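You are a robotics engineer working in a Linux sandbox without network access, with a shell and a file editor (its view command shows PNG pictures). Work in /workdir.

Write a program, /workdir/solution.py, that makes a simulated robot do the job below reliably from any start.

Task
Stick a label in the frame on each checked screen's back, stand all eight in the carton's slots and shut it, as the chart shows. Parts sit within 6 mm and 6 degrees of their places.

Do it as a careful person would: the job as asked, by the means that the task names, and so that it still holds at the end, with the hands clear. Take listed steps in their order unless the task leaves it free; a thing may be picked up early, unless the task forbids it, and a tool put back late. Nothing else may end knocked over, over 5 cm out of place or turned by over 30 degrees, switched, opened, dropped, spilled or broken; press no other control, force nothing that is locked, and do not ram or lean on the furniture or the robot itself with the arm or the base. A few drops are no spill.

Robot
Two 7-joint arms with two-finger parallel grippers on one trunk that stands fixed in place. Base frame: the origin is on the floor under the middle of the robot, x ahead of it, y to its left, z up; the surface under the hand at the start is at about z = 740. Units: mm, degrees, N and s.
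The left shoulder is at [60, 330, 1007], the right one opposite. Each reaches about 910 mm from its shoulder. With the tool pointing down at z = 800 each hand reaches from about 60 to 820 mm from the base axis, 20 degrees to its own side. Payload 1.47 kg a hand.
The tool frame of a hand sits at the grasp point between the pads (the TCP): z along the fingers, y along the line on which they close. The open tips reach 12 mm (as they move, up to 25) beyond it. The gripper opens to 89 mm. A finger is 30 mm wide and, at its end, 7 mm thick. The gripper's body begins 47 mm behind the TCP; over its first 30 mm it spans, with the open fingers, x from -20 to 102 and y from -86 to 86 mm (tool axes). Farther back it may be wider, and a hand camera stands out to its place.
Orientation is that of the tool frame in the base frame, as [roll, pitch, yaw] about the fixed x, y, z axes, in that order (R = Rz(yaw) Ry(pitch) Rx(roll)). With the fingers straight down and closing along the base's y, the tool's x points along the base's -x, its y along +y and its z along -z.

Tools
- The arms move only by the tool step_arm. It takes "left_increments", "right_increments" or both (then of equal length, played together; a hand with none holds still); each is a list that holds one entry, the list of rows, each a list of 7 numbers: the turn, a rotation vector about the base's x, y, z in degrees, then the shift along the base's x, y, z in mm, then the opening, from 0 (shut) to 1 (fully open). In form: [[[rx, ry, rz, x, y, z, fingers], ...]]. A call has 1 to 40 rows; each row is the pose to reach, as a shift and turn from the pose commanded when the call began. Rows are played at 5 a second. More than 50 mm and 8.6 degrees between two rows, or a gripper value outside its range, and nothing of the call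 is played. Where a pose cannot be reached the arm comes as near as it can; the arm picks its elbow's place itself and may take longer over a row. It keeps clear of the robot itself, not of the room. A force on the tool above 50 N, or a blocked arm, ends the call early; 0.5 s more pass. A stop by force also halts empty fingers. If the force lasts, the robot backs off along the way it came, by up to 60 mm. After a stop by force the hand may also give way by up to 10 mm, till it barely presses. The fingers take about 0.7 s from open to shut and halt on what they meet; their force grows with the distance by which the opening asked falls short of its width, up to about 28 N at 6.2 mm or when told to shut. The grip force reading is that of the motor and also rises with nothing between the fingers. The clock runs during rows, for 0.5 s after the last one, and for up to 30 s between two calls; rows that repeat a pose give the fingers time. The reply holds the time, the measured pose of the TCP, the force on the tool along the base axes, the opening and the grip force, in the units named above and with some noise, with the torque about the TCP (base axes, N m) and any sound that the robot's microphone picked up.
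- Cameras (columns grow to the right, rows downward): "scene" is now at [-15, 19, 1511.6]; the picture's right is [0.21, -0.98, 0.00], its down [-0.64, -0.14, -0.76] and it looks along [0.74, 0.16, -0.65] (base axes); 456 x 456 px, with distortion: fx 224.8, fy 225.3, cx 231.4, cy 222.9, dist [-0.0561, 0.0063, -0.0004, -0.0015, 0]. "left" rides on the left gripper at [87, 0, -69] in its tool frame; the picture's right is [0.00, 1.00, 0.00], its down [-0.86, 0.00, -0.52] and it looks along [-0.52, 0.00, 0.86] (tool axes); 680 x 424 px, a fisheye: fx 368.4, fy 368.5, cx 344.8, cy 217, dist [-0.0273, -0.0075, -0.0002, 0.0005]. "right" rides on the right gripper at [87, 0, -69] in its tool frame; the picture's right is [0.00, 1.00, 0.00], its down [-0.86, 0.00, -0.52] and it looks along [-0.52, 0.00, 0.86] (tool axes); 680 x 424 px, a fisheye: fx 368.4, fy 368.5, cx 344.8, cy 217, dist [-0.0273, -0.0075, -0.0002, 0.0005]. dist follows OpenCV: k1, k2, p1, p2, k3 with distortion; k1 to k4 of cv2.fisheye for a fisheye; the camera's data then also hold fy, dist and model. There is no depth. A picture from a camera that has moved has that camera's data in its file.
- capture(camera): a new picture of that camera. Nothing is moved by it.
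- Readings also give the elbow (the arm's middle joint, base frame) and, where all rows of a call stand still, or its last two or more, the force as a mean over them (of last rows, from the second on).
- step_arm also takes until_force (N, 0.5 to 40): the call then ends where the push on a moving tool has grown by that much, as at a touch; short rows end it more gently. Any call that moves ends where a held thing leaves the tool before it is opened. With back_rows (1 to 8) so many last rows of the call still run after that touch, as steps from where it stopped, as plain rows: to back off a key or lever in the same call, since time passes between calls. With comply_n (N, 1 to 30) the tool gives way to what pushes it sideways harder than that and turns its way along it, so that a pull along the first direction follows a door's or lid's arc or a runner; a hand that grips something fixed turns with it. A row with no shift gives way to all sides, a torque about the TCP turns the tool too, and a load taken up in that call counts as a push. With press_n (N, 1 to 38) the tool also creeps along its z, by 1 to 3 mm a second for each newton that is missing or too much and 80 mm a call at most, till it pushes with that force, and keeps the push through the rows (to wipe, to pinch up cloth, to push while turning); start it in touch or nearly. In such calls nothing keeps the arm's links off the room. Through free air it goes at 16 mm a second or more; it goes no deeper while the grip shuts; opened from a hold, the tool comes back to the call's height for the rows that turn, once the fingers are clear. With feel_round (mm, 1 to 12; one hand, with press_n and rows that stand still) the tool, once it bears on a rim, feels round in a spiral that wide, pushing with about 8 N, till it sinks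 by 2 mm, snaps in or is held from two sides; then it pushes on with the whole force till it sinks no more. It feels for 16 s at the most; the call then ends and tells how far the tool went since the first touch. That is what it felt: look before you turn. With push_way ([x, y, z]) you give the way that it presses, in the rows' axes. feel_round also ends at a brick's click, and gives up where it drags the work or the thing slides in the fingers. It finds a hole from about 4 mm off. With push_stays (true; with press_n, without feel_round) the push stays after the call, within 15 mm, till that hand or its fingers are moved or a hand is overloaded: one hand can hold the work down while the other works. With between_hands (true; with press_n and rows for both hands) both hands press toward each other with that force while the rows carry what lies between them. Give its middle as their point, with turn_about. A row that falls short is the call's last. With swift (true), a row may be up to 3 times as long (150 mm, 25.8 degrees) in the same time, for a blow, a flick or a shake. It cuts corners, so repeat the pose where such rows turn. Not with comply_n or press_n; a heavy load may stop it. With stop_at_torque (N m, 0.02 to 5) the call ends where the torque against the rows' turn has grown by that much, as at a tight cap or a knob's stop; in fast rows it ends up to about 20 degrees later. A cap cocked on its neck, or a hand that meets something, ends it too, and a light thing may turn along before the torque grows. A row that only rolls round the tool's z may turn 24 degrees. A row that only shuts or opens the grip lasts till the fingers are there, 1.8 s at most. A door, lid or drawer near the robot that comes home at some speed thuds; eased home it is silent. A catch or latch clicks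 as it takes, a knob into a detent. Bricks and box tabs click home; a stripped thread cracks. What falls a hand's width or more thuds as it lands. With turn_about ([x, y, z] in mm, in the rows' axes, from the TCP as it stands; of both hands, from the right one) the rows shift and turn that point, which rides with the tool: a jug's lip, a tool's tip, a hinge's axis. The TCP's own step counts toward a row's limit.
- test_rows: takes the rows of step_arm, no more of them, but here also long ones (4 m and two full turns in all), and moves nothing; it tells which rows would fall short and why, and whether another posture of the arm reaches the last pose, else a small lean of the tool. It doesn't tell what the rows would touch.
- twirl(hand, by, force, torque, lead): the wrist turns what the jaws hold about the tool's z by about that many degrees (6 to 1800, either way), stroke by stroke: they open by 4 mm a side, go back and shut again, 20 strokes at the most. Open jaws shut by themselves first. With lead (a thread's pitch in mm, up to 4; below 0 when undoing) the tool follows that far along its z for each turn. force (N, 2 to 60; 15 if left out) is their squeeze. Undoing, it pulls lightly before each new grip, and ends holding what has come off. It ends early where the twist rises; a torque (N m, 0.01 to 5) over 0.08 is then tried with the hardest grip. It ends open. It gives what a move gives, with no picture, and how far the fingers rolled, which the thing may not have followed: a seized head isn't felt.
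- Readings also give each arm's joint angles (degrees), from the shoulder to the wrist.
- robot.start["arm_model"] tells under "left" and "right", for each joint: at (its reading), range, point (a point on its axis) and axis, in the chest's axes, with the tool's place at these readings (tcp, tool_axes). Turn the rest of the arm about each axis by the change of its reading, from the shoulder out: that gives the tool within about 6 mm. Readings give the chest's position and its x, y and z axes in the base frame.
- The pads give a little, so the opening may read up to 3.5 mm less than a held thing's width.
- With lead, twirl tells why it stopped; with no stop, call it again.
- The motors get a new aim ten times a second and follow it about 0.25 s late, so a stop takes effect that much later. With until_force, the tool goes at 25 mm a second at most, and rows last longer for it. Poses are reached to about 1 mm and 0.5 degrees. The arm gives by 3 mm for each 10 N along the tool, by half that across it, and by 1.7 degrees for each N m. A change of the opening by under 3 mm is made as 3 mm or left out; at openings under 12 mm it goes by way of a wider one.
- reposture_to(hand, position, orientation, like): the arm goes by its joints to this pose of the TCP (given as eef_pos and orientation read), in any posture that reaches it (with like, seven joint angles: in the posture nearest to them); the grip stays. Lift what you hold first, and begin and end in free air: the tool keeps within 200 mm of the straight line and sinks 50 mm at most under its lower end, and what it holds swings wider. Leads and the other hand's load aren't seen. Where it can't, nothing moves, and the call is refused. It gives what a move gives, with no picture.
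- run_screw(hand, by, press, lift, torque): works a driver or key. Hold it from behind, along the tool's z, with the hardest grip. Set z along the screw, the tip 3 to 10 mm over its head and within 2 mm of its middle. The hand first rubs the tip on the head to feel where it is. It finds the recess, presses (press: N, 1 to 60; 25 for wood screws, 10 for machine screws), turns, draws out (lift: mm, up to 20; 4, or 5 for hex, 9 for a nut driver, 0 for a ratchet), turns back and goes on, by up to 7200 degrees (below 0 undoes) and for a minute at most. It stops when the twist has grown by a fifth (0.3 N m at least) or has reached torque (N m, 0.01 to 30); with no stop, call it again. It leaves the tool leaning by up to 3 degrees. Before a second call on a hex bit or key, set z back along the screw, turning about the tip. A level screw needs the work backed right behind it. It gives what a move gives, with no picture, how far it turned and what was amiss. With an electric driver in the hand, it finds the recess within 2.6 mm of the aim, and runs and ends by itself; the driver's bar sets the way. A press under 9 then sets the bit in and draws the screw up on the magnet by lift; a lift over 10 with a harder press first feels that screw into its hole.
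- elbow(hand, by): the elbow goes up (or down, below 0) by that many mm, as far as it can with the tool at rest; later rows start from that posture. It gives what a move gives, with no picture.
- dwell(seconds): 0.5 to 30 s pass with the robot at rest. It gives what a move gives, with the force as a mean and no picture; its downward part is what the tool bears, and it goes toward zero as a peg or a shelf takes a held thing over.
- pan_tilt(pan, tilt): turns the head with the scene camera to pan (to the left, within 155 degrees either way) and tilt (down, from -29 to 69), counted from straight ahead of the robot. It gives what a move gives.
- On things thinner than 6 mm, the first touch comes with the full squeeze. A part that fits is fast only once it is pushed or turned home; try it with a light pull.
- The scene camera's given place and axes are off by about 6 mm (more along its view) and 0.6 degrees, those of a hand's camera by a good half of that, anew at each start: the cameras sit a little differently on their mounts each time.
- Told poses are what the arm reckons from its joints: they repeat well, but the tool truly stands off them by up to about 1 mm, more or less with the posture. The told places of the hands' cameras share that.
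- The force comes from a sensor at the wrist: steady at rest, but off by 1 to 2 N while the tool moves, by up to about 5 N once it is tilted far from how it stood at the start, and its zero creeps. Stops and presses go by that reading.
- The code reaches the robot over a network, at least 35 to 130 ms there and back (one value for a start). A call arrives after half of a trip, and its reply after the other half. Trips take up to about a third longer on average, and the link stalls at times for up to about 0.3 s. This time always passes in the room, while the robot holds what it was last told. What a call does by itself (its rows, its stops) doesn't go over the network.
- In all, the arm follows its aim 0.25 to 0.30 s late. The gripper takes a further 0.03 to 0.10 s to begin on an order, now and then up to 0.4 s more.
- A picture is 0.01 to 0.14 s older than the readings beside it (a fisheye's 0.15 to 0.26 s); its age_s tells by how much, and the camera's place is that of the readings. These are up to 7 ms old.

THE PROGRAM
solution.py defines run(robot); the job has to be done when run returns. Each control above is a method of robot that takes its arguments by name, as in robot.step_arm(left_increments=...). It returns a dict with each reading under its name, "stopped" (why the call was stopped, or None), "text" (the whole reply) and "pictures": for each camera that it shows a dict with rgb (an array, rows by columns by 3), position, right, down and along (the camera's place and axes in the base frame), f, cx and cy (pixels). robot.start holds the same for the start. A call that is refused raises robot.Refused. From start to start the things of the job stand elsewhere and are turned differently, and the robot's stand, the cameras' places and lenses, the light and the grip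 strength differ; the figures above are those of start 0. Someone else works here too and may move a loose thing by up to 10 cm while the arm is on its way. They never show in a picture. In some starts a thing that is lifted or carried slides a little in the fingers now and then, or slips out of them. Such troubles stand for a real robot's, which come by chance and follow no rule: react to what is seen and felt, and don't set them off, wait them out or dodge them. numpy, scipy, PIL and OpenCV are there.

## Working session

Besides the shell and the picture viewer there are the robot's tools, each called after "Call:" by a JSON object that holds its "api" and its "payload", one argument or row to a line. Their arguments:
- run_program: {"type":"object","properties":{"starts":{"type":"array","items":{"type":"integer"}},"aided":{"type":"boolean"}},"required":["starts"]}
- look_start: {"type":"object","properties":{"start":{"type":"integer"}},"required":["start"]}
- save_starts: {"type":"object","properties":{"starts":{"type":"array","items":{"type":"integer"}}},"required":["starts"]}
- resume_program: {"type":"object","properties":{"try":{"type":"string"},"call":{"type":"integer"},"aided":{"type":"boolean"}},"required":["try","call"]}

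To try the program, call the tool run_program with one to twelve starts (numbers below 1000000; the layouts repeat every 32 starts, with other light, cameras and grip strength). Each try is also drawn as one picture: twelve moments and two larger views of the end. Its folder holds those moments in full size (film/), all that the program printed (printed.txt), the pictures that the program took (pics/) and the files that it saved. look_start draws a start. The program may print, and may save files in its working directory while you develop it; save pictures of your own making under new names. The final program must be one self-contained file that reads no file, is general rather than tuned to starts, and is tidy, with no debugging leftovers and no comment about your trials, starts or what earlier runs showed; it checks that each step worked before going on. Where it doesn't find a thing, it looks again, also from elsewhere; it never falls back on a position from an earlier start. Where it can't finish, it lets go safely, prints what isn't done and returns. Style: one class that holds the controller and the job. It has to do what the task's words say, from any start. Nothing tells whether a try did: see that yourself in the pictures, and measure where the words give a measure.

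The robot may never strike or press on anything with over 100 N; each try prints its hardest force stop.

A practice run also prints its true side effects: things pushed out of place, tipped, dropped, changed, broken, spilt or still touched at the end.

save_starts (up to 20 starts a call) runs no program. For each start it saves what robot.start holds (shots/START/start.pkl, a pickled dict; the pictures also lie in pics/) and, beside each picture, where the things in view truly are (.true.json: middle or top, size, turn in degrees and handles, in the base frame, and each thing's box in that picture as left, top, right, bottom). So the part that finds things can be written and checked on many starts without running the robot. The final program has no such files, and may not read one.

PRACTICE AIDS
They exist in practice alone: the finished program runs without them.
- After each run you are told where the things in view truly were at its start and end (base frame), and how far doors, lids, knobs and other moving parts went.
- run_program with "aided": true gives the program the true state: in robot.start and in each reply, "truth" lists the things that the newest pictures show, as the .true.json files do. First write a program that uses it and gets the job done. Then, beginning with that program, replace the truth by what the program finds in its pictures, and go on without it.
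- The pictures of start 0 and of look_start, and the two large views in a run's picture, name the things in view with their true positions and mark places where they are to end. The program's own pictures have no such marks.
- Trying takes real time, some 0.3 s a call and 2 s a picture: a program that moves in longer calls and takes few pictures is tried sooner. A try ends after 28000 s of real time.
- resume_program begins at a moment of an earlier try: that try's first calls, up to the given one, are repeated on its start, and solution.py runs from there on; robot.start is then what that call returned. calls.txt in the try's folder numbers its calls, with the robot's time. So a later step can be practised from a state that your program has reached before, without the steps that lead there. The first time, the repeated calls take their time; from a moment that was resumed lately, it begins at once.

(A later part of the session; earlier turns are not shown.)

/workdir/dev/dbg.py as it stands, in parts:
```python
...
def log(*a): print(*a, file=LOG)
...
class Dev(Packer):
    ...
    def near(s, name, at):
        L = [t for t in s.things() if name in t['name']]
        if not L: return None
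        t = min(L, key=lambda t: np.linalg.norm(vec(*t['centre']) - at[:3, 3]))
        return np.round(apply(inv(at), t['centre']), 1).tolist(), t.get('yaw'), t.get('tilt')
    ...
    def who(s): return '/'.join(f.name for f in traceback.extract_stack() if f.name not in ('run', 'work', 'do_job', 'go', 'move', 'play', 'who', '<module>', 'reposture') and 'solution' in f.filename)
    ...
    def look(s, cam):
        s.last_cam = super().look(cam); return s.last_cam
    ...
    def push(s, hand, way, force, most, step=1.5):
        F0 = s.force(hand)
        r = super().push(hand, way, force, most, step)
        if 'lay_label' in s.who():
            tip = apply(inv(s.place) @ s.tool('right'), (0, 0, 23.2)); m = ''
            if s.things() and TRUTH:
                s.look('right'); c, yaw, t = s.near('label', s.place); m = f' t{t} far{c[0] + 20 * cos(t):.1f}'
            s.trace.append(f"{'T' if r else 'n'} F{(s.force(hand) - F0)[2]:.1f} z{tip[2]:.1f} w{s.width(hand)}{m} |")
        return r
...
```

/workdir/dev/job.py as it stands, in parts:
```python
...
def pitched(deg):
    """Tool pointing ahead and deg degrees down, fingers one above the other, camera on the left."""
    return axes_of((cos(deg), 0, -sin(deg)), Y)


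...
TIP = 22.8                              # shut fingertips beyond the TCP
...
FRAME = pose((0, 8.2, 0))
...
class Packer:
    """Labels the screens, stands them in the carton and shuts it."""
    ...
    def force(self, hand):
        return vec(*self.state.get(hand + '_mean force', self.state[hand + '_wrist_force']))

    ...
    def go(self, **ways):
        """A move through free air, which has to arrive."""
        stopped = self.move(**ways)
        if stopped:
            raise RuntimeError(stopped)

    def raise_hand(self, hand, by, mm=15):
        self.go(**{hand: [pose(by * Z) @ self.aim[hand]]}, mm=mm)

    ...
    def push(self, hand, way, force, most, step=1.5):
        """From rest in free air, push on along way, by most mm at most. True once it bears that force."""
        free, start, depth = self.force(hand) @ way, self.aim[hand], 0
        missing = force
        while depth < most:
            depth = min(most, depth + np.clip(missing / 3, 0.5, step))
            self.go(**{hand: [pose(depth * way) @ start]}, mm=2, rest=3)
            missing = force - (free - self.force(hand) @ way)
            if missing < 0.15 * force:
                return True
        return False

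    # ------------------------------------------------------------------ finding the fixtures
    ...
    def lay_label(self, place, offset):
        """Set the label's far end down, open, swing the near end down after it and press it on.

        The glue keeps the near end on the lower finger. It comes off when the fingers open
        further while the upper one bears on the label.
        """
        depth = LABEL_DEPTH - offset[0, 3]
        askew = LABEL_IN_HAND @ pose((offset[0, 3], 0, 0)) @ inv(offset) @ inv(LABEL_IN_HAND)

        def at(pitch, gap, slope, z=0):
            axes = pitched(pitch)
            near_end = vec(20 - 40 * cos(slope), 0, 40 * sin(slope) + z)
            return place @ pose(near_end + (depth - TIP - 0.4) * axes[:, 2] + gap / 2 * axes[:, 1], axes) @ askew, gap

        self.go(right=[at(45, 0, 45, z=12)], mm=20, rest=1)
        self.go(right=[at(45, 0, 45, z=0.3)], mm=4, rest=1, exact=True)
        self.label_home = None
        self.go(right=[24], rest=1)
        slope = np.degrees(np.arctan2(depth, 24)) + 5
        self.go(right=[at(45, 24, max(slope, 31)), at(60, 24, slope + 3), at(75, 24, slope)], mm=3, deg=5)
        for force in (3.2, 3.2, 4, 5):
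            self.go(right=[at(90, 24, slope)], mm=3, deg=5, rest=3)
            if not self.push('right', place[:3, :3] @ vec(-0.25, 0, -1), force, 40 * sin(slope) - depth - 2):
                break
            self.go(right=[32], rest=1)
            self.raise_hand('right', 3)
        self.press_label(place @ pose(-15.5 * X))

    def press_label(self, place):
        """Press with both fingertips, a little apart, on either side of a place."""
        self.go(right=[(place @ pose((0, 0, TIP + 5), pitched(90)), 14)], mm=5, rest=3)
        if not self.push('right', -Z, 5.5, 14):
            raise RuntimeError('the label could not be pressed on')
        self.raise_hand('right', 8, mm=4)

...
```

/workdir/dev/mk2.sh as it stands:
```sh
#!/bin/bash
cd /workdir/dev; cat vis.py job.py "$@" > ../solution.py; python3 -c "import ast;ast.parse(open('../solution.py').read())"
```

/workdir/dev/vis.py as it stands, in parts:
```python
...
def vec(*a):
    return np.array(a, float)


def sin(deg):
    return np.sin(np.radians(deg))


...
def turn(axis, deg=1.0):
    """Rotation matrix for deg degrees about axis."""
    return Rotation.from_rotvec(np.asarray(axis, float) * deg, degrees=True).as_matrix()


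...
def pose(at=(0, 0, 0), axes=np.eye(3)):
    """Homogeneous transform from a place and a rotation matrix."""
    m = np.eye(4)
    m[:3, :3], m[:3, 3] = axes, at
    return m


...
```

Call:
{"api": "resume_program", "payload": {
  "try": "039_start4",
  "call": 588,
  "aided": true
}}

```text
start 4: the program ran to its end; ended at 863 s after 6 calls; force stops 0; side effects: lcd label is still touched; lcd is still touched; picture: runs/043_start4/film.png
truly, at the start (base frame, mm): checked screen middle [405.0, 230.0, 783.0], turned 0.0 degrees; stock label middle [487.0, -228.0, 815.0], turned -90.0 degrees; checked screen middle [435.0, 230.0, 783.0], turned 0.0 degrees; stock label middle [487.0, -260.0, 815.0], turned -90.0 degrees; checked screen middle [465.0, 230.0, 783.0], turned 0.0 degrees; stock label middle [487.0, -292.0, 815.0], turned -90.0 degrees; checked screen middle [495.0, 230.0, 783.0], turned 0.0 degrees; stock label middle [487.0, -324.0, 815.0], turned -90.0 degrees; checked screen middle [525.0, 230.0, 783.0], turned 0.0 degrees; stock label middle [487.0, -356.0, 815.0], turned -90.0 degrees; checked screen middle [555.0, 230.0, 783.0], turned 0.0 degrees; stock label middle [487.0, -388.0, 815.0], turned -90.0 degrees; checked screen middle [585.0, 230.0, 783.0], turned 0.0 degrees; stock label middle [487.0, -420.0, 815.0], turned -90.0 degrees; checked screen middle [615.0, 230.0, 783.0], turned 0.0 degrees; stock label middle [487.0, -452.0, 815.0], turned -90.0 degrees
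truly, at the end (base frame, mm): checked screen middle [609.0, -51.0, 781.0], turned -180.0 degrees; stock label middle [431.0, -48.0, 953.0], turned -93.0 degrees; checked screen middle [595.0, -49.0, 781.0], turned 180.0 degrees; checked screen middle [579.0, -50.0, 781.0], turned -180.0 degrees; checked screen middle [564.0, -50.0, 781.0], turned -180.0 degrees; checked screen middle [549.0, -49.0, 781.0], turned -180.0 degrees; stock label middle [562.0, -52.0, 790.0], turned 94.0 degrees; checked screen middle [534.0, -50.0, 781.0], turned -180.0 degrees; stock label middle [577.0, -49.0, 791.0], turned -74.0 degrees; checked screen middle [520.0, -50.0, 781.0], turned -179.0 degrees; stock label middle [594.0, -51.0, 791.0], turned 151.0 degrees; checked screen middle [427.0, -67.0, 928.0], turned -90.0 degrees; stock label middle [607.0, -52.0, 788.0], turned 87.0 degrees; slotted screen carton left dust flap middle [554.0, 54.0, 837.0], turned to 142.1 degrees (shut 0.0, open 150.0); slotted screen carton right dust flap middle [554.0, -153.0, 837.0], turned to 142.1 degrees (shut 0.0, open 150.0); slotted screen carton middle [555.0, -50.0, 781.0], turned -90.0 degrees
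truly, parts that move: slotted screen carton right dust flap turns from 0 (shut) to 150 (open) degrees: 142.1 at the start, 142.1 to 142.1 on the way, 142.1 at the end; slotted screen carton lid turns from 0 (shut) to 175 (open) degrees: 126.8 at the start, 126.8 to 126.8 on the way, 126.8 at the end; slotted screen carton left dust flap turns from 0 (shut) to 150 (open) degrees: 142.1 at the start, 142.1 to 142.1 on the way, 142.1 at the end
up [-1.5 -0.8 1.5] t8 y1; [ 0.   0.1 -0.3] [427.1, -58.3, 958.5]
high [-2.5 11.2 22.5] t94 y3; [-0.3  0.2 -0.3] [426.7, -58.0, 988.6]
open [2.5 10.2 22.5] t88 y-8; [-0.09  0.12 -0.33] [426.5, -57.9, 988.6]
```

Call:
{"api": "resume_program", "payload": {
  "try": "039_start4",
  "call": 590,
  "aided": true
}}

```text
start 4: the program ran to its end; ended at 865 s after 6 calls; force stops 0; side effects: lcd label is still touched; lcd is still touched; picture: runs/044_start4/film.png
truly, at the start (base frame, mm): checked screen middle [405.0, 230.0, 783.0], turned 0.0 degrees; stock label middle [487.0, -228.0, 815.0], turned -90.0 degrees; checked screen middle [435.0, 230.0, 783.0], turned 0.0 degrees; stock label middle [487.0, -260.0, 815.0], turned -90.0 degrees; checked screen middle [465.0, 230.0, 783.0], turned 0.0 degrees; stock label middle [487.0, -292.0, 815.0], turned -90.0 degrees; checked screen middle [495.0, 230.0, 783.0], turned 0.0 degrees; stock label middle [487.0, -324.0, 815.0], turned -90.0 degrees; checked screen middle [525.0, 230.0, 783.0], turned 0.0 degrees; stock label middle [487.0, -356.0, 815.0], turned -90.0 degrees; checked screen middle [555.0, 230.0, 783.0], turned 0.0 degrees; stock label middle [487.0, -388.0, 815.0], turned -90.0 degrees; checked screen middle [585.0, 230.0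, 783.0], turned 0.0 degrees; stock label middle [487.0, -420.0, 815.0], turned -90.0 degrees; checked screen middle [615.0, 230.0, 783.0], turned 0.0 degrees; stock label middle [487.0, -452.0, 815.0], turned -90.0 degrees
truly, at the end (base frame, mm): checked screen middle [609.0, -51.0, 781.0], turned -180.0 degrees; stock label middle [459.0, -48.0, 1015.0], turned -91.0 degrees; checked screen middle [595.0, -49.0, 781.0], turned 180.0 degrees; stock label middle [518.0, -50.0, 789.0], turned 97.0 degrees; checked screen middle [579.0, -50.0, 781.0], turned -180.0 degrees; stock label middle [532.0, -50.0, 790.0], turned 90.0 degrees; checked screen middle [564.0, -50.0, 781.0], turned -180.0 degrees; stock label middle [547.0, -50.0, 789.0], turned -90.0 degrees; checked screen middle [549.0, -49.0, 781.0], turned -180.0 degrees; stock label middle [562.0, -52.0, 790.0], turned 94.0 degrees; checked screen middle [534.0, -50.0, 781.0], turned -180.0 degrees; stock label middle [577.0, -49.0, 791.0], turned -74.0 degrees; checked screen middle [520.0, -50.0, 781.0], turned -179.0 degrees; stock label middle [594.0, -51.0, 791.0], turned 151.0 degrees; checked screen middle [427.0, -67.0, 928.0], turned -90.0 degrees; stock label middle [607.0, -52.0, 788.0], turned 87.0 degrees
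truly, parts that move: slotted screen carton right dust flap turns from 0 (shut) to 150 (open) degrees: 142.1 at the start, 142.1 to 142.1 on the way, 142.1 at the end; slotted screen carton lid turns from 0 (shut) to 175 (open) degrees: 126.8 at the start, 126.8 to 126.8 on the way, 126.8 at the end
up [25.5 9.2 54.5] t87 y0; [-0.2  0.1 -0.3] [454.0, -59.0, 1021.6]
high [25.5 9.2 84.5] t86 y0; [ 0.1  0.1 -0.4] [454.5, -58.8, 1051.2]
open [30.5 9.2 84.5] t85 y-3; [-0.17  0.13 -0.27] [454.4, -58.6, 1051.3]
```

```bash
cd /workdir/dev; cat > x11.py <<'EOF'
class Exp(Dev):
    def work(self):
        base = pose((428.5, -65.4, 930.5)) @ FRAME
        self.opening['left'] = 0; self.opening['right'] = 14
        def st():
            self.look('right'); c, yaw, t = self.near('label', base)
            return f't{t}' + (f'[{c[0]:.0f} {c[1]:.0f}]' if t else '')
        self.raise_hand('right', 8, mm=4); print(st())
        top = self.aim['right']
        for name, down, mm in (('same', 10.5, 4), ('fast', 10.5, 10), ('light', 7.5, 4), ('hard', 15, 4), ('same', 10.5, 4), ('fast', 10.5, 10)):
            out = []
            for i in range(6):
                F0 = self.force('right')
                self.go(right=[pose((0, 0, -down)) @ top], mm=2, rest=4)
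                F = self.force('right') - F0
                self.go(right=[top], mm=mm, rest=2)
                out.append(f'F{F[2]:.1f}:{st()}')
            print(name, *out)
def run(robot):
    Exp(robot).work()
EOF
./mk2.sh dbg.py x11.py
```

```text
(no output)
```

Call:
{"api": "resume_program", "payload": {
  "try": "039_start4",
  "call": 588,
  "aided": true
}}

```text
start 4: the program ran to its end; ended at 1011 s after 110 calls; force stops 0; side effects: lcd label is still touched; lcd is still touched; picture: runs/045_start4/film.png
truly, at the start (base frame, mm): checked screen middle [405.0, 230.0, 783.0], turned 0.0 degrees; stock label middle [487.0, -228.0, 815.0], turned -90.0 degrees; checked screen middle [435.0, 230.0, 783.0], turned 0.0 degrees; stock label middle [487.0, -260.0, 815.0], turned -90.0 degrees; checked screen middle [465.0, 230.0, 783.0], turned 0.0 degrees; stock label middle [487.0, -292.0, 815.0], turned -90.0 degrees; checked screen middle [495.0, 230.0, 783.0], turned 0.0 degrees; stock label middle [487.0, -324.0, 815.0], turned -90.0 degrees; checked screen middle [525.0, 230.0, 783.0], turned 0.0 degrees; stock label middle [487.0, -356.0, 815.0], turned -90.0 degrees; checked screen middle [555.0, 230.0, 783.0], turned 0.0 degrees; stock label middle [487.0, -388.0, 815.0], turned -90.0 degrees; checked screen middle [585.0, 230.0, 783.0], turned 0.0 degrees; stock label middle [487.0, -420.0, 815.0], turned -90.0 degrees; checked screen middle [615.0, 230.0, 783.0], turned 0.0 degrees; stock label middle [487.0, -452.0, 815.0], turned -90.0 degrees
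truly, at the end (base frame, mm): checked screen middle [609.0, -51.0, 781.0], turned -180.0 degrees; stock label middle [430.0, -60.0, 932.0], turned -76.0 degrees; checked screen middle [595.0, -49.0, 781.0], turned 180.0 degrees; checked screen middle [579.0, -50.0, 781.0], turned -180.0 degrees; checked screen middle [564.0, -50.0, 781.0], turned -180.0 degrees; checked screen middle [549.0, -49.0, 781.0], turned -180.0 degrees; stock label middle [562.0, -52.0, 790.0], turned 94.0 degrees; checked screen middle [534.0, -50.0, 781.0], turned -180.0 degrees; stock label middle [577.0, -49.0, 791.0], turned -74.0 degrees; checked screen middle [520.0, -50.0, 781.0], turned -179.0 degrees; stock label middle [594.0, -51.0, 791.0], turned 151.0 degrees; checked screen middle [428.0, -67.0, 928.0], turned -90.0 degrees; stock label middle [607.0, -52.0, 788.0], turned 87.0 degrees; slotted screen carton right dust flap middle [554.0, -153.0, 837.0], turned to 142.1 degrees (shut 0.0, open 150.0); slotted screen carton middle [555.0, -50.0, 781.0], turned -90.0 degrees; slotted screen carton lid middle [665.0, -50.0, 879.0], turned to 126.8 degrees (shut 0.0, open 175.0)
truly, parts that move: slotted screen carton right dust flap turns from 0 (shut) to 150 (open) degrees: 142.1 at the start, 142.1 to 142.1 on the way, 142.1 at the end; slotted screen carton lid turns from 0 (shut) to 175 (open) degrees: 126.8 at the start, 126.8 to 126.8 on the way, 126.8 at the end
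t8[-2 -1]
same F6.7:t9[-2 -1] F7.4:t10[-2 -1] F7.3:t12[-2 -1] F7.1:t9[-2 -1] F7.3:t9[-0 -1] F7.6:t9[-0 -2]
fast F7.5:t9[-0 -2] F7.8:t9[-0 -1] F7.5:t8[-0 -2] F7.7:t10[-0 -2] F7.2:t9[0 -2] F7.3:t8[0 -2]
light F4.5:t10[-0 -2] F4.3:t9[0 -2] F4.3:t10[0 -2] F3.9:t9[0 -2] F4.2:t11[0 -2] F4.5:t8[0 -3]
hard F13.0:t10[0 -2] F11.5:t9[0 -3] F12.0:t9[0 -2] F11.8:t10[0 -2] F11.9:t10[0 -2] F12.4:t9[0 -2]
same F8.0:t8[0 -2] F7.1:t9[0 -3] F7.4:t9[2 -3] F7.4:t10[0 -3] F7.4:t9[2 -3] F7.5:t9[2 -3]
fast F7.4:t10[0 -3] F8.1:t9[2 -3] F7.4:t9[2 -3] F7.3:t10[2 -3] F7.2:t9[2 -2] F7.9:t10[2 -3]
```

```bash
cd /workdir/dev; cat > x11.py <<'EOF'
class Exp(Dev):
    def work(self):
        base = pose((427.0, -66.2, 930.0)) @ FRAME
        self.opening['left'] = 0; self.opening['right'] = 14
        rng = np.random.default_rng(1)
        def st():
            self.look('right'); c, yaw, t = self.near('label', base)
            return t, f't{t}[{c[0]:.0f} {c[1]:.0f}]'
        for name, n in (('one', 12), ('two', 20)):
            out = []
            for i in range(n):
                way = []
                for j in range(10):
                    tilt = turn(rng.normal(0, 0.6, 3))
                    d = vec(*rng.normal(0, 1, 2), 0)
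                    if name == 'two':
                        at = lambda z: (base @ pose(d + (-2, -1, TIP + z), tilt @ pitched(90)), 14)
                    else:
                        ax = tilt @ pitched(95)
                        at = lambda z: (base @ pose(d + (0, 0, z) - 23.2 * ax[:, 2] - 23 * ax[:, 1], ax), 32)
                    low = -3 + rng.normal(0, 0.7)
                    way += [at(5), at(1), at(low), at(low), at(low), at(low), at(1), at(5)]
                    if j == 0:
                        self.go(right=way[:1], rest=2); F0 = self.force('right')
                        self.go(right=way[1:6], mm=5); F = self.force('right') - F0; way = way[6:]
                self.go(right=way, mm=5.5, rest=2)
                t, m = st(); out.append(f'{F[2]:.1f}:{m}')
                if t > 3: break
            print(name, *out)
            if t > 3: break
def run(robot):
    Exp(robot).work()
EOF
./mk2.sh dbg.py x11.py; python3 -c "
exec(open('/workdir/dev/vt.py').read()); print(pitched(95))"
```

```text
[[ 0.          0.9961947  -0.08715574]
 [ 1.          0.          0.        ]
 [ 0.         -0.08715574 -0.9961947 ]]
```

Call:
{"api": "resume_program", "payload": {
  "try": "039_start4",
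  "call": 581,
  "aided": true
}}

```text
start 4: the program ran to its end; ended at 868 s after 5 calls; force stops 0; side effects: lcd label is still touched; lcd is still touched; picture: runs/046_start4/film.png
truly, at the start (base frame, mm): checked screen middle [405.0, 230.0, 783.0], turned 0.0 degrees; stock label middle [487.0, -228.0, 815.0], turned -90.0 degrees; checked screen middle [435.0, 230.0, 783.0], turned 0.0 degrees; stock label middle [487.0, -260.0, 815.0], turned -90.0 degrees; checked screen middle [465.0, 230.0, 783.0], turned 0.0 degrees; stock label middle [487.0, -292.0, 815.0], turned -90.0 degrees; checked screen middle [495.0, 230.0, 783.0], turned 0.0 degrees; stock label middle [487.0, -324.0, 815.0], turned -90.0 degrees; checked screen middle [525.0, 230.0, 783.0], turned 0.0 degrees; stock label middle [487.0, -356.0, 815.0], turned -90.0 degrees; checked screen middle [555.0, 230.0, 783.0], turned 0.0 degrees; stock label middle [487.0, -388.0, 815.0], turned -90.0 degrees; checked screen middle [585.0, 230.0, 783.0], turned 0.0 degrees; stock label middle [487.0, -420.0, 815.0], turned -90.0 degrees; checked screen middle [615.0, 230.0, 783.0], turned 0.0 degrees; stock label middle [487.0, -452.0, 815.0], turned -90.0 degrees
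truly, at the end (base frame, mm): checked screen middle [609.0, -51.0, 781.0], turned -180.0 degrees; stock label middle [426.0, -59.0, 932.0], turned -89.0 degrees; checked screen middle [595.0, -49.0, 781.0], turned 180.0 degrees; checked screen middle [579.0, -50.0, 781.0], turned -180.0 degrees; checked screen middle [564.0, -50.0, 781.0], turned -180.0 degrees; checked screen middle [549.0, -49.0, 781.0], turned -180.0 degrees; stock label middle [562.0, -52.0, 790.0], turned 94.0 degrees; checked screen middle [534.0, -50.0, 781.0], turned -180.0 degrees; stock label middle [577.0, -49.0, 791.0], turned -74.0 degrees; checked screen middle [520.0, -50.0, 781.0], turned -179.0 degrees; stock label middle [594.0, -51.0, 791.0], turned 151.0 degrees; checked screen middle [427.0, -67.0, 928.0], turned -90.0 degrees; stock label middle [607.0, -52.0, 788.0], turned 87.0 degrees; slotted screen carton right dust flap middle [554.0, -153.0, 837.0], turned to 142.1 degrees (shut 0.0, open 150.0); slotted screen carton middle [555.0, -50.0, 781.0], turned -90.0 degrees; slotted screen carton lid middle [665.0, -50.0, 879.0], turned to 126.8 degrees (shut 0.0, open 175.0)
truly, parts that move: slotted screen carton right dust flap turns from 0 (shut) to 150 (open) degrees: 142.1 at the start, 142.1 to 142.1 on the way, 142.1 at the end; slotted screen carton lid turns from 0 (shut) to 175 (open) degrees: 126.8 at the start, 126.8 to 126.8 on the way, 126.8 at the end
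one 3.7:t8[-1 -1]
```

```bash
cd /workdir/runs/039_start4; awk '/STATE cycle1/{exit} 1' log.txt | grep -E 'SCREEN \[|raise_hand|^X' | cut -c1-150; grep -E ' (7[0-9]|8[0-9])\.[0-9] s' calls.txt | tr '\n' ';'
```

```text
  fit 10 SCREEN [430.5 -67 929.4 0.1 -0.3 0] share 0.83
t=58.4 stick_label/stick_label/lay_label/lay_label/raise_hand right [424.0, -61.2, 958.4] err [-0.8 0.9 -0.1 -0.2 0.1 0] F [-0.2  0.  -0.1] w 32.5 q [
t=79.3 stick_label/stick_label/lay_label/lay_label/press_label/raise_hand right [413.8, -60.5, 957.8] err [-0.6 0 0.2 0.1 0.1 0.1] F [-0.1  0.1  0. ] 
X d7.6 T F3.2 z3.8 w24.3 t17 far20.7 | n F0.1 z2.4 w24.3 t1 far21.5 | T F5.3 z-0.3 w14.1 t2 far21.5 |
t=91.7 stick_label/stick_label/press_label/raise_hand right [428.3, -60.2, 957.5] err [-0.3 0 0.4 0.1 0.2 0.1] F [ 0.1  0.  -0.1] w 14.4 q [132, -43, 
  fit 12 SCREEN [430.6 -66.8 929.4 0.1 0 -0.1] share 0.84
t=111.5 stow_screen/lower_screen/raise_hand left [608.3, -86.7, 890.9] err [-0.1 0.7 0.1 0 -0.2 0] F [ 0.  -0.3  0.3] w 8.0 q [30, 48, 10, 61, -4, 69,
50 71.3 s step_arm;51 72.7 s step_arm;52 74.0 s step_arm;53 75.4 s step_arm;54 76.8 s step_arm;55 78.2 s step_arm;56 78.3 s capture;57 79.3 s step_arm;58 81.1 s step_arm;59 82.4 s step_arm;60 83.8 s step_arm;61 85.2 s step_arm;62 86.6 s step_arm;63 88.0 s step_arm;64 89.4 s step_arm;
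```

```bash
cd /workdir/dev; sed -i 's/pose((427.0, -66.2, 930.0))/pose((430.5, -67, 929.4))/; s/(("one", 12), ("two", 20))/XX/' x11.py; sed -i "s/(('one', 12), ('two', 20))/(('one', 8), ('two', 8))/" x11.py; ./mk2.sh dbg.py x11.py
```

```text
(no output)
```

Call:
{"api": "resume_program", "payload": {
  "try": "039_start4",
  "call": 57,
  "aided": true
}}

```text
start 4: the program ran to its end; ended at 390 s after 80 calls; force stops 0; side effects: lcd is still touched; picture: runs/047_start4/film.png
truly, at the start (base frame, mm): checked screen middle [405.0, 230.0, 783.0], turned 0.0 degrees; stock label middle [487.0, -228.0, 815.0], turned -90.0 degrees; checked screen middle [435.0, 230.0, 783.0], turned 0.0 degrees; stock label middle [487.0, -260.0, 815.0], turned -90.0 degrees; checked screen middle [465.0, 230.0, 783.0], turned 0.0 degrees; stock label middle [487.0, -292.0, 815.0], turned -90.0 degrees; checked screen middle [495.0, 230.0, 783.0], turned 0.0 degrees; stock label middle [487.0, -324.0, 815.0], turned -90.0 degrees; checked screen middle [525.0, 230.0, 783.0], turned 0.0 degrees; stock label middle [487.0, -356.0, 815.0], turned -90.0 degrees; checked screen middle [555.0, 230.0, 783.0], turned 0.0 degrees; stock label middle [487.0, -388.0, 815.0], turned -90.0 degrees; checked screen middle [585.0, 230.0, 783.0], turned 0.0 degrees; stock label middle [487.0, -420.0, 815.0], turned -90.0 degrees; checked screen middle [615.0, 230.0, 783.0], turned 0.0 degrees; stock label middle [487.0, -452.0, 815.0], turned -90.0 degrees
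truly, at the end (base frame, mm): checked screen middle [430.0, -68.0, 928.0], turned -90.0 degrees; stock label middle [487.0, -228.0, 815.0], turned -90.0 degrees; checked screen middle [435.0, 230.0, 783.0], turned 0.0 degrees; stock label middle [487.0, -260.0, 815.0], turned -90.0 degrees; checked screen middle [465.0, 230.0, 783.0], turned 0.0 degrees; stock label middle [487.0, -292.0, 815.0], turned -90.0 degrees; checked screen middle [495.0, 230.0, 783.0], turned 0.0 degrees; stock label middle [487.0, -324.0, 815.0], turned -90.0 degrees; checked screen middle [525.0, 230.0, 783.0], turned 0.0 degrees; stock label middle [487.0, -356.0, 815.0], turned -90.0 degrees; checked screen middle [555.0, 230.0, 783.0], turned 0.0 degrees; stock label middle [487.0, -388.0, 815.0], turned -90.0 degrees; checked screen middle [585.0, 230.0, 783.0], turned 0.0 degrees; stock label middle [487.0, -420.0, 815.0], turned -90.0 degrees; checked screen middle [615.0, 230.0, 783.0], turned 0.0 degrees; stock label middle [431.0, -60.0, 929.0], turned -92.0 degrees
one 3.6:t0[0 -1] 4.1:t0[0 -1] 4.8:t0[0 -1] 4.5:t0[0 -1] 4.4:t0[0 -1] 4.6:t0[0 -1] 3.8:t0[0 -1] 4.3:t0[0 -1]
two 5.9:t0[0 -1] 4.6:t0[0 -1] 4.2:t0[0 -1] 6.1:t0[0 -1] 6.6:t0[0 -1] 6.6:t0[0 -1] 5.0:t0[0 -2] 7.5:t0[0 -1]
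```

```bash
cd /workdir/dev; cat > x11.py <<'EOF'
class Exp(Dev):
    def work(self):
        base = pose((427.0, -66.2, 930.0)) @ FRAME
        self.opening['left'] = 0; self.opening['right'] = 14
        rng = np.random.default_rng(1)
        def st():
            self.look('right'); c, yaw, t = self.near('label', base)
            return t, f't{t}[{c[0]:.0f} {c[1]:.0f} {c[2]:.0f} y{(yaw + 180) % 180 - 90:.0f}]'
        ax = pitched(95)
        def at(z, x=0, y=0): return (base @ pose(vec(x, y, z) - 23.2 * ax[:, 2] - 23 * ax[:, 1], ax), 32)
        for trial, (dx, dy) in enumerate(((0, 0), (0, 4), (0, -4), (4, 0), (-4, 0), (0, 8), (0, 0), (0, 0))):
            out = []
            for i in range(25):
                low = -3 + rng.normal(0, 0.7); x, y = rng.normal(0, 1, 2)
                self.go(right=[at(5, x, y), at(1, x, y)] + [at(low, x, y)] * 4 + [at(1, x, y), at(5, x, y)], mm=5.5, rest=2)
                t, m = st()
                if t > 3: break
            else:
                print('no lift in 25'); break
            out.append(f'lifted at {i + 1} {m} recover {dx},{dy}:')
            self.go(right=[at(-3, x, y)], mm=3, rest=3)
            self.go(right=[at(-3, x + dx, y + dy)], mm=1, rest=3); out.append(st()[1])
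            for z in (-1.5, 0, 1.5, 3, 5):
                self.go(right=[at(z, x + dx, y + dy)], mm=1, rest=3)
            out.append(st()[1])
            print(*out)
def run(robot):
    Exp(robot).work()
EOF
./mk2.sh dbg.py x11.py
```

```text
(no output)
```

Call:
{"api": "resume_program", "payload": {
  "try": "039_start4",
  "call": 581,
  "aided": true
}}

```text
start 4: the program ran to its end; ended at 916 s after 50 calls; force stops 0; side effects: lcd is still touched; picture: runs/048_start4/film.png
truly, at the start (base frame, mm): checked screen middle [405.0, 230.0, 783.0], turned 0.0 degrees; stock label middle [487.0, -228.0, 815.0], turned -90.0 degrees; checked screen middle [435.0, 230.0, 783.0], turned 0.0 degrees; stock label middle [487.0, -260.0, 815.0], turned -90.0 degrees; checked screen middle [465.0, 230.0, 783.0], turned 0.0 degrees; stock label middle [487.0, -292.0, 815.0], turned -90.0 degrees; checked screen middle [495.0, 230.0, 783.0], turned 0.0 degrees; stock label middle [487.0, -324.0, 815.0], turned -90.0 degrees; checked screen middle [525.0, 230.0, 783.0], turned 0.0 degrees; stock label middle [487.0, -356.0, 815.0], turned -90.0 degrees; checked screen middle [555.0, 230.0, 783.0], turned 0.0 degrees; stock label middle [487.0, -388.0, 815.0], turned -90.0 degrees; checked screen middle [585.0, 230.0, 783.0], turned 0.0 degrees; stock label middle [487.0, -420.0, 815.0], turned -90.0 degrees; checked screen middle [615.0, 230.0, 783.0], turned 0.0 degrees; stock label middle [487.0, -452.0, 815.0], turned -90.0 degrees
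truly, at the end (base frame, mm): checked screen middle [609.0, -51.0, 781.0], turned -180.0 degrees; stock label middle [427.0, -58.0, 930.0], turned -90.0 degrees; checked screen middle [595.0, -49.0, 781.0], turned 180.0 degrees; checked screen middle [579.0, -50.0, 781.0], turned -180.0 degrees; checked screen middle [564.0, -50.0, 781.0], turned -180.0 degrees; checked screen middle [549.0, -49.0, 781.0], turned -180.0 degrees; stock label middle [562.0, -52.0, 790.0], turned 94.0 degrees; checked screen middle [534.0, -50.0, 781.0], turned -180.0 degrees; stock label middle [577.0, -49.0, 791.0], turned -74.0 degrees; checked screen middle [520.0, -50.0, 781.0], turned -179.0 degrees; stock label middle [594.0, -51.0, 791.0], turned 151.0 degrees; checked screen middle [427.0, -67.0, 928.0], turned -90.0 degrees; stock label middle [607.0, -52.0, 788.0], turned 87.0 degrees; slotted screen carton right dust flap middle [554.0, -153.0, 837.0], turned to 142.1 degrees (shut 0.0, open 150.0); slotted screen carton middle [555.0, -50.0, 781.0], turned -90.0 degrees; slotted screen carton lid middle [665.0, -50.0, 879.0], turned to 126.8 degrees (shut 0.0, open 175.0)
truly, parts that move: slotted screen carton right dust flap turns from 0 (shut) to 150 (open) degrees: 142.1 at the start, 142.1 to 142.1 on the way, 142.1 at the end; slotted screen carton lid turns from 0 (shut) to 175 (open) degrees: 126.8 at the start, 126.8 to 126.8 on the way, 126.8 at the end
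no lift in 25
```

```bash
cd /workdir/dev; cat > x11.py <<'EOF'
class Exp(Dev):
    def work(self):
        base = pose((430.5, -67, 929.4)) @ FRAME
        self.opening['left'] = 0; self.opening['right'] = 14
        rng = np.random.default_rng(2)
        def st():
            self.look('right'); c, yaw, t = self.near('label', base)
            return t, f't{t}[{c[0]:.0f} {c[1]:.0f}]'
        out = []
        for i in range(32):
            name = ('one', 'two')[i % 2]
            way = []
            for j in range(20):
                tilt = turn(rng.normal(0, 1.2, 3))
                d = vec(*rng.normal(0, 1.5, 2), 0)
                if name == 'two':
                    at = lambda z: (base @ pose(d + (-2, -1, TIP + z), tilt @ pitched(90)), 14)
                else:
                    ax = tilt @ pitched(95)
                    at = lambda z: (base @ pose(d + (0, 0, z) - 23.2 * ax[:, 2] - 23 * ax[:, 1], ax), 32)
                low = -3 + rng.normal(0, 0.7)
                way += [at(5), at(1), at(low), at(low), at(low), at(low), at(1), at(5)]
                if j == 0: self.go(right=way[:1], rest=2)
            self.go(right=way[:80], mm=7); self.go(right=way[80:], mm=7, rest=2)
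            t, m = st()
            if t > 3: break
        print(i, name, m)
def run(robot):
    Exp(robot).work()
EOF
./mk2.sh dbg.py x11.py
```

```text
(no output)
```

Call:
{"api": "resume_program", "payload": {
  "try": "039_start4",
  "call": 57,
  "aided": true
}}

```text
start 4: the program ran to its end; ended at 1255 s after 226 calls; force stops 0; side effects: lcd is still touched; picture: runs/049_start4/film.png
truly, at the start (base frame, mm): checked screen middle [405.0, 230.0, 783.0], turned 0.0 degrees; stock label middle [487.0, -228.0, 815.0], turned -90.0 degrees; checked screen middle [435.0, 230.0, 783.0], turned 0.0 degrees; stock label middle [487.0, -260.0, 815.0], turned -90.0 degrees; checked screen middle [465.0, 230.0, 783.0], turned 0.0 degrees; stock label middle [487.0, -292.0, 815.0], turned -90.0 degrees; checked screen middle [495.0, 230.0, 783.0], turned 0.0 degrees; stock label middle [487.0, -324.0, 815.0], turned -90.0 degrees; checked screen middle [525.0, 230.0, 783.0], turned 0.0 degrees; stock label middle [487.0, -356.0, 815.0], turned -90.0 degrees; checked screen middle [555.0, 230.0, 783.0], turned 0.0 degrees; stock label middle [487.0, -388.0, 815.0], turned -90.0 degrees; checked screen middle [585.0, 230.0, 783.0], turned 0.0 degrees; stock label middle [487.0, -420.0, 815.0], turned -90.0 degrees; checked screen middle [615.0, 230.0, 783.0], turned 0.0 degrees; stock label middle [487.0, -452.0, 815.0], turned -90.0 degrees
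truly, at the end (base frame, mm): checked screen middle [431.0, -68.0, 928.0], turned -88.0 degrees; stock label middle [487.0, -228.0, 815.0], turned -90.0 degrees; checked screen middle [435.0, 230.0, 783.0], turned 0.0 degrees; stock label middle [487.0, -260.0, 815.0], turned -90.0 degrees; checked screen middle [465.0, 230.0, 783.0], turned 0.0 degrees; stock label middle [487.0, -292.0, 815.0], turned -90.0 degrees; checked screen middle [495.0, 230.0, 783.0], turned 0.0 degrees; stock label middle [487.0, -324.0, 815.0], turned -90.0 degrees; stock label middle [487.0, -356.0, 815.0], turned -90.0 degrees; stock label middle [487.0, -388.0, 815.0], turned -90.0 degrees; stock label middle [487.0, -420.0, 815.0], turned -90.0 degrees; stock label middle [432.0, -61.0, 929.0], turned -90.0 degrees; slotted screen carton right dust flap middle [554.0, -153.0, 837.0], turned to 142.0 degrees (shut 0.0, open 150.0); slotted screen carton lid middle [650.0, -50.0, 887.0], turned to 112.0 degrees (shut 0.0, open 175.0); slotted screen carton middle [555.0, -50.0, 781.0], turned -90.0 degrees; slotted screen carton tuck flap middle [666.0, -50.0, 956.0], turned to 18.0 degrees (shut 4.0, open 90.0)
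truly, parts that move: slotted screen carton right dust flap turns from 0 (shut) to 150 (open) degrees: 142 at the start, 142 to 142 on the way, 142 at the end; slotted screen carton lid turns from 0 (shut) to 175 (open) degrees: 112 at the start, 112 to 112 on the way, 112 at the end; slotted screen carton tuck flap turns from 4 (shut) to 90 (open) degrees: 18 at the start, 18 to 18 on the way, 18 at the end; slotted screen carton left dust flap turns from 0 (shut) to 150 (open) degrees: 142 at the start, 142 to 142 on the way, 142 at the end
31 two t1[2 -2]
```

```bash
cd /workdir/dev; cat > x11.py <<'EOF'
class Exp(Dev):
    def work(self):
        base = pose((430.5, -67, 929.4) if self.state['clock'] < 200 else (427, -66.2, 930)) @ FRAME
        self.opening['left'] = 0; self.opening['right'] = 14
        def st():
            self.look('right'); c, yaw, t = self.near('label', base)
            return f't{t}[{c[0]:.0f} {c[1]:.0f} y{(yaw + 180) % 180 - 90:.0f}]'
        print(st())
        for force, reach in ((1.5, 9), (3, 12)):
            self.go(right=[(base @ pose((-39, 0, TIP + 4), pitched(90)), 14)], mm=5, rest=3)
            F0 = self.force('right')
            Packer.push(self, 'right', -Z, force, 14, 1)
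            out = []
            for i in range(reach // 3):
                self.go(right=[pose((3, 0, 0)) @ self.aim['right']], mm=1, rest=3)
                F = self.force('right') - F0
                out.append(f'Fx{F[0]:.1f} Fz{F[2]:.1f} {st()}')
            self.raise_hand('right', 8, mm=1)
            print(*out, st())
def run(robot):
    Exp(robot).work()
EOF
./mk2.sh dbg.py x11.py
```

```text
(no output)
```

Call:
{"api": "resume_program", "payload": {
  "try": "039_start4",
  "call": 581,
  "aided": true
}}

```text
start 4: the program ran to its end; ended at 890 s after 35 calls; force stops 0; side effects: lcd is still touched; picture: runs/050_start4/film.png
truly, at the start (base frame, mm): checked screen middle [405.0, 230.0, 783.0], turned 0.0 degrees; stock label middle [487.0, -228.0, 815.0], turned -90.0 degrees; checked screen middle [435.0, 230.0, 783.0], turned 0.0 degrees; stock label middle [487.0, -260.0, 815.0], turned -90.0 degrees; checked screen middle [465.0, 230.0, 783.0], turned 0.0 degrees; stock label middle [487.0, -292.0, 815.0], turned -90.0 degrees; checked screen middle [495.0, 230.0, 783.0], turned 0.0 degrees; stock label middle [487.0, -324.0, 815.0], turned -90.0 degrees; checked screen middle [525.0, 230.0, 783.0], turned 0.0 degrees; stock label middle [487.0, -356.0, 815.0], turned -90.0 degrees; checked screen middle [555.0, 230.0, 783.0], turned 0.0 degrees; stock label middle [487.0, -388.0, 815.0], turned -90.0 degrees; checked screen middle [585.0, 230.0, 783.0], turned 0.0 degrees; stock label middle [487.0, -420.0, 815.0], turned -90.0 degrees; checked screen middle [615.0, 230.0, 783.0], turned 0.0 degrees; stock label middle [487.0, -452.0, 815.0], turned -90.0 degrees
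truly, at the end (base frame, mm): checked screen middle [609.0, -51.0, 781.0], turned -180.0 degrees; stock label middle [427.0, -57.0, 930.0], turned -90.0 degrees; checked screen middle [595.0, -49.0, 781.0], turned 180.0 degrees; checked screen middle [579.0, -50.0, 781.0], turned -180.0 degrees; checked screen middle [564.0, -50.0, 781.0], turned -180.0 degrees; checked screen middle [549.0, -49.0, 781.0], turned -180.0 degrees; stock label middle [562.0, -52.0, 790.0], turned 94.0 degrees; checked screen middle [534.0, -50.0, 781.0], turned -180.0 degrees; stock label middle [577.0, -49.0, 791.0], turned -74.0 degrees; checked screen middle [520.0, -50.0, 781.0], turned -179.0 degrees; stock label middle [594.0, -51.0, 791.0], turned 151.0 degrees; checked screen middle [427.0, -67.0, 928.0], turned -90.0 degrees; stock label middle [607.0, -52.0, 788.0], turned 87.0 degrees; slotted screen carton right dust flap middle [554.0, -153.0, 837.0], turned to 142.1 degrees (shut 0.0, open 150.0); slotted screen carton middle [555.0, -50.0, 781.0], turned -90.0 degrees; slotted screen carton lid middle [665.0, -50.0, 879.0], turned to 126.8 degrees (shut 0.0, open 175.0)
truly, parts that move: slotted screen carton right dust flap turns from 0 (shut) to 150 (open) degrees: 142.1 at the start, 142.1 to 142.1 on the way, 142.1 at the end; slotted screen carton lid turns from 0 (shut) to 175 (open) degrees: 126.8 at the start, 126.8 to 126.8 on the way, 126.8 at the end
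t0[0 0 y0]
Fx-1.1 Fz1.8 t0[0 0 y0] Fx-1.0 Fz1.9 t1[0 0 y0] Fx-0.9 Fz1.8 t1[0 1 y0] t0[0 0 y0]
Fx-1.9 Fz3.4 t1[0 1 y0] Fx-2.4 Fz3.6 t1[1 1 y0] Fx-2.5 Fz3.8 t2[0 1 y0] Fx-2.9 Fz4.2 t2[0 1 y0] t0[0 1 y0]
```

Call:
{"api": "resume_program", "payload": {
  "try": "039_start4",
  "call": 57,
  "aided": true
}}

```text
start 4: the program ran to its end; ended at 121 s after 35 calls; force stops 0; side effects: lcd is still touched; picture: runs/051_start4/film.png
truly, at the start (base frame, mm): checked screen middle [405.0, 230.0, 783.0], turned 0.0 degrees; stock label middle [487.0, -228.0, 815.0], turned -90.0 degrees; checked screen middle [435.0, 230.0, 783.0], turned 0.0 degrees; stock label middle [487.0, -260.0, 815.0], turned -90.0 degrees; checked screen middle [465.0, 230.0, 783.0], turned 0.0 degrees; stock label middle [487.0, -292.0, 815.0], turned -90.0 degrees; checked screen middle [495.0, 230.0, 783.0], turned 0.0 degrees; stock label middle [487.0, -324.0, 815.0], turned -90.0 degrees; checked screen middle [525.0, 230.0, 783.0], turned 0.0 degrees; stock label middle [487.0, -356.0, 815.0], turned -90.0 degrees; checked screen middle [555.0, 230.0, 783.0], turned 0.0 degrees; stock label middle [487.0, -388.0, 815.0], turned -90.0 degrees; checked screen middle [585.0, 230.0, 783.0], turned 0.0 degrees; stock label middle [487.0, -420.0, 815.0], turned -90.0 degrees; checked screen middle [615.0, 230.0, 783.0], turned 0.0 degrees; stock label middle [487.0, -452.0, 815.0], turned -90.0 degrees
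truly, at the end (base frame, mm): checked screen middle [429.0, -67.0, 928.0], turned -90.0 degrees; stock label middle [487.0, -228.0, 815.0], turned -90.0 degrees; checked screen middle [435.0, 230.0, 783.0], turned 0.0 degrees; stock label middle [487.0, -260.0, 815.0], turned -90.0 degrees; checked screen middle [465.0, 230.0, 783.0], turned 0.0 degrees; stock label middle [487.0, -292.0, 815.0], turned -90.0 degrees; checked screen middle [495.0, 230.0, 783.0], turned 0.0 degrees; stock label middle [487.0, -324.0, 815.0], turned -90.0 degrees; stock label middle [487.0, -356.0, 815.0], turned -90.0 degrees; stock label middle [487.0, -388.0, 815.0], turned -90.0 degrees; stock label middle [487.0, -420.0, 815.0], turned -90.0 degrees; stock label middle [431.0, -60.0, 929.0], turned -92.0 degrees; slotted screen carton right dust flap middle [554.0, -153.0, 837.0], turned to 142.0 degrees (shut 0.0, open 150.0); slotted screen carton lid middle [650.0, -50.0, 887.0], turned to 112.0 degrees (shut 0.0, open 175.0); slotted screen carton middle [555.0, -50.0, 781.0], turned -90.0 degrees; slotted screen carton tuck flap middle [666.0, -50.0, 956.0], turned to 18.0 degrees (shut 4.0, open 90.0)
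truly, parts that move: slotted screen carton right dust flap turns from 0 (shut) to 150 (open) degrees: 142 at the start, 142 to 142 on the way, 142 at the end; slotted screen carton lid turns from 0 (shut) to 175 (open) degrees: 112 at the start, 112 to 112 on the way, 112 at the end; slotted screen carton tuck flap turns from 4 (shut) to 90 (open) degrees: 18 at the start, 18 to 18 on the way, 18 at the end
t0[0 -1 y-2]
Fx-1.4 Fz1.9 t1[0 -1 y-2] Fx-1.6 Fz2.2 t1[0 -1 y-2] Fx-0.6 Fz1.6 t1[0 -1 y-2] t0[0 -1 y-2]
Fx-2.1 Fz3.4 t1[0 -1 y-2] Fx-2.1 Fz3.4 t1[0 -1 y-2] Fx-2.7 Fz4.0 t2[2 -1 y-2] Fx-2.3 Fz3.5 t2[0 -1 y-2] t0[0 -1 y-2]
```

```bash
cd /workdir/dev; cat > x11.py <<'EOF'
class Exp(Dev):
    def work(self):
        base = pose((427.0, -66.2, 930.0)) @ FRAME
        self.opening['left'] = 0; self.opening['right'] = 14
        rng = np.random.default_rng(5)
        def st():
            self.look('right'); c, yaw, t = self.near('label', base)
            return t, f't{t}[{c[0]:.0f} {c[1]:.0f} {c[2]:.0f} y{(yaw + 180) % 180 - 90:.0f}]'
        def at(z, x=0, y=0): return (base @ pose((x - 2, y - 1, TIP + z), pitched(90)), 14)
        self.raise_hand('right', 8, mm=4); t, m = st(); print(m)
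        for dx, dy in ((0, 0), (3, 0), (-3, 0), (0, 3), (0, -3), (0, 8), (0, 0), (3, 0), (-3, 0)):
            out = []
            if t <= 3:
                for i in range(12):
                    way = []
                    for j in range(10):
                        low = -3 + rng.normal(0, 0.7); x, y = rng.normal(0, 1, 2)
                        way += [at(5, x, y), at(1, x, y)] + [at(low, x, y)] * 4 + [at(1, x, y), at(5, x, y)]
                    self.go(right=way, mm=6, rest=2)
                    t, m = st()
                    if t > 3: break
                else:
                    print('no lift in 120'); break
                out.append(f'lifted in batch {i + 1} {m}')
            self.go(right=[at(-3)], mm=3, rest=3)
            self.go(right=[at(-3, dx, dy)], mm=1, rest=3); out.append(f'recover {dx},{dy}: ' + st()[1])
            for z in (-1.5, 0, 1.5, 3, 5):
                self.go(right=[at(z, dx, dy)], mm=1, rest=3)
            t, m = st(); out.append(m)
            print(*out)
def run(robot):
    Exp(robot).work()
EOF
./mk2.sh dbg.py x11.py
```

```text
(no output)
```

Call:
{"api": "resume_program", "payload": {
  "try": "039_start4",
  "call": 588,
  "aided": true
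}}

```text
start 4: the program ran to its end; ended at 1091 s after 59 calls; force stops 0; side effects: lcd label is still touched; lcd is still touched; picture: runs/052_start4/film.png
truly, at the start (base frame, mm): checked screen middle [405.0, 230.0, 783.0], turned 0.0 degrees; stock label middle [487.0, -228.0, 815.0], turned -90.0 degrees; checked screen middle [435.0, 230.0, 783.0], turned 0.0 degrees; stock label middle [487.0, -260.0, 815.0], turned -90.0 degrees; checked screen middle [465.0, 230.0, 783.0], turned 0.0 degrees; stock label middle [487.0, -292.0, 815.0], turned -90.0 degrees; checked screen middle [495.0, 230.0, 783.0], turned 0.0 degrees; stock label middle [487.0, -324.0, 815.0], turned -90.0 degrees; checked screen middle [525.0, 230.0, 783.0], turned 0.0 degrees; stock label middle [487.0, -356.0, 815.0], turned -90.0 degrees; checked screen middle [555.0, 230.0, 783.0], turned 0.0 degrees; stock label middle [487.0, -388.0, 815.0], turned -90.0 degrees; checked screen middle [585.0, 230.0, 783.0], turned 0.0 degrees; stock label middle [487.0, -420.0, 815.0], turned -90.0 degrees; checked screen middle [615.0, 230.0, 783.0], turned 0.0 degrees; stock label middle [487.0, -452.0, 815.0], turned -90.0 degrees
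truly, at the end (base frame, mm): checked screen middle [609.0, -51.0, 781.0], turned -180.0 degrees; stock label middle [424.0, -59.0, 930.0], turned -87.0 degrees; checked screen middle [595.0, -49.0, 781.0], turned 180.0 degrees; checked screen middle [579.0, -50.0, 781.0], turned -180.0 degrees; checked screen middle [564.0, -50.0, 781.0], turned -180.0 degrees; checked screen middle [549.0, -49.0, 781.0], turned -180.0 degrees; stock label middle [562.0, -52.0, 790.0], turned 94.0 degrees; checked screen middle [534.0, -50.0, 781.0], turned -180.0 degrees; stock label middle [577.0, -49.0, 791.0], turned -74.0 degrees; checked screen middle [520.0, -50.0, 781.0], turned -179.0 degrees; stock label middle [594.0, -51.0, 791.0], turned 151.0 degrees; checked screen middle [428.0, -67.0, 928.0], turned -89.0 degrees; stock label middle [607.0, -52.0, 788.0], turned 87.0 degrees; slotted screen carton right dust flap middle [554.0, -153.0, 837.0], turned to 142.1 degrees (shut 0.0, open 150.0); slotted screen carton middle [555.0, -50.0, 781.0], turned -90.0 degrees; slotted screen carton lid middle [665.0, -50.0, 879.0], turned to 126.8 degrees (shut 0.0, open 175.0)
truly, parts that move: slotted screen carton right dust flap turns from 0 (shut) to 150 (open) degrees: 142.1 at the start, 142.1 to 142.1 on the way, 142.1 at the end; slotted screen carton lid turns from 0 (shut) to 175 (open) degrees: 126.8 at the start, 126.8 to 126.8 on the way, 126.8 at the end
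t8[0 0 2 y1]
recover 0,0: t1[-1 0 -3 y2] t0[-1 -1 0 y1]
no lift in 120
```

```bash
cd /workdir/dev; python3 - <<'EOF'
s=open('job.py').read()
old=s[s.index("        for force in (3.2, 3.2, 4, 5):"):s.index("        self.press_label(place @ pose(-15.5 * X))")]
new='''        for force in (3.2, 3.2, 4, 5):
            self.go(right=[at(90, 24, slope)], mm=3, deg=5, rest=3)
            load = self.push('right', place[:3, :3] @ vec(-0.25, 0, -1), force, 40 * sin(slope) - depth - 2.3)
            self.go(right=[32], rest=1)
            self.raise_hand('right', 3, mm=1)
            if load < 1.2:
                break
'''
s=s.replace(old,new)
s=s.replace('''        """From rest in free air, push on along way, by most mm at most. True once it bears that force."""
        free, start, depth = self.force(hand) @ way, self.aim[hand], 0
        missing = force
        while depth < most:
            depth = min(most, depth + np.clip(missing / 3, 0.5, step))
            self.go(**{hand: [pose(depth * way) @ start]}, mm=2, rest=3)
            missing = force - (free - self.force(hand) @ way)
            if missing < 0.15 * force:
                return True
        return False
''','''        """From rest in free air, push on along way till that force or most mm. Returns the force reached."""
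        free, start = self.force(hand) @ way, self.aim[hand]
        depth = load = 0
        while depth < most and load < 0.85 * force:
            depth = min(most, depth + np.clip((force - load) / 3, 0.5, step))
            self.go(**{hand: [pose(depth * way) @ start]}, mm=2, rest=3)
            load = free - self.force(hand) @ way
        return load
''')
s=s.replace("if not self.push('right', -Z, 5.5, 14):","if self.push('right', -Z, 5.5, 14) < 4:")
s=s.replace('''could not be pressed on')
        self.raise_hand('right', 8, mm=4)''','''could not be pressed on')
        self.raise_hand('right', 8, mm=0.8)''')
open('job.py','w').write(s)
d=open('dbg.py').read()
d=d.replace("""f"{'T' if r else 'n'} F""","""f"{'T' if r > 1.2 else 'n'} F""")
open('dbg.py','w').write(d)
EOF
cat > x12.py <<'EOF'
class Exp(Dev):
    def press_label(self, place):
        if 'lay_label' in self.who(): return super().press_label(place)
        base = place @ pose((2, 1, 0))
        rng = np.random.default_rng(self.packed)
        def st():
            self.look('right'); c, yaw, t = self.near('label', base)
            s, ys, _ = self.near('checked screen', base)
            return t, f't{t}[{c[0] - s[0]:.0f} {c[1] - s[1] - 8:.0f} y{(yaw - ys + 90) % 180 - 90:.0f}]'
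        def at(z, x=0, y=0): return (base @ pose((x - 2, y - 1, TIP + z), pitched(90)), 14)
        out = [st()[1]]
        self.go(right=[at(5)], rest=1)
        for i in range(6):
            way = []
            for j in range(20):
                low = -2.5 + rng.normal(0, 0.4); x, y = rng.normal(0, 1, 2)
                way += [at(5, x, y), at(1, x, y)] + [at(low, x, y)] * 4 + [at(1, x, y), at(5, x, y)]
            self.go(right=way, mm=6, rest=2)
            t, m = st(); out.append(m)
            if t > 3:
                self.go(right=[at(-3)], mm=3, rest=3)
                for z in (-1.5, 0, 1.5, 3, 5):
                    self.go(right=[at(z)], mm=1, rest=3)
                out.append('rec ' + st()[1])
        log('Y', self.packed, *out)
    def fold_flaps(self): raise RuntimeError('enough')
    def let_go(self): pass
def run(robot):
    Exp(robot).work()
EOF
./mk2.sh dbg.py x12.py
```

```text
(no output)
```

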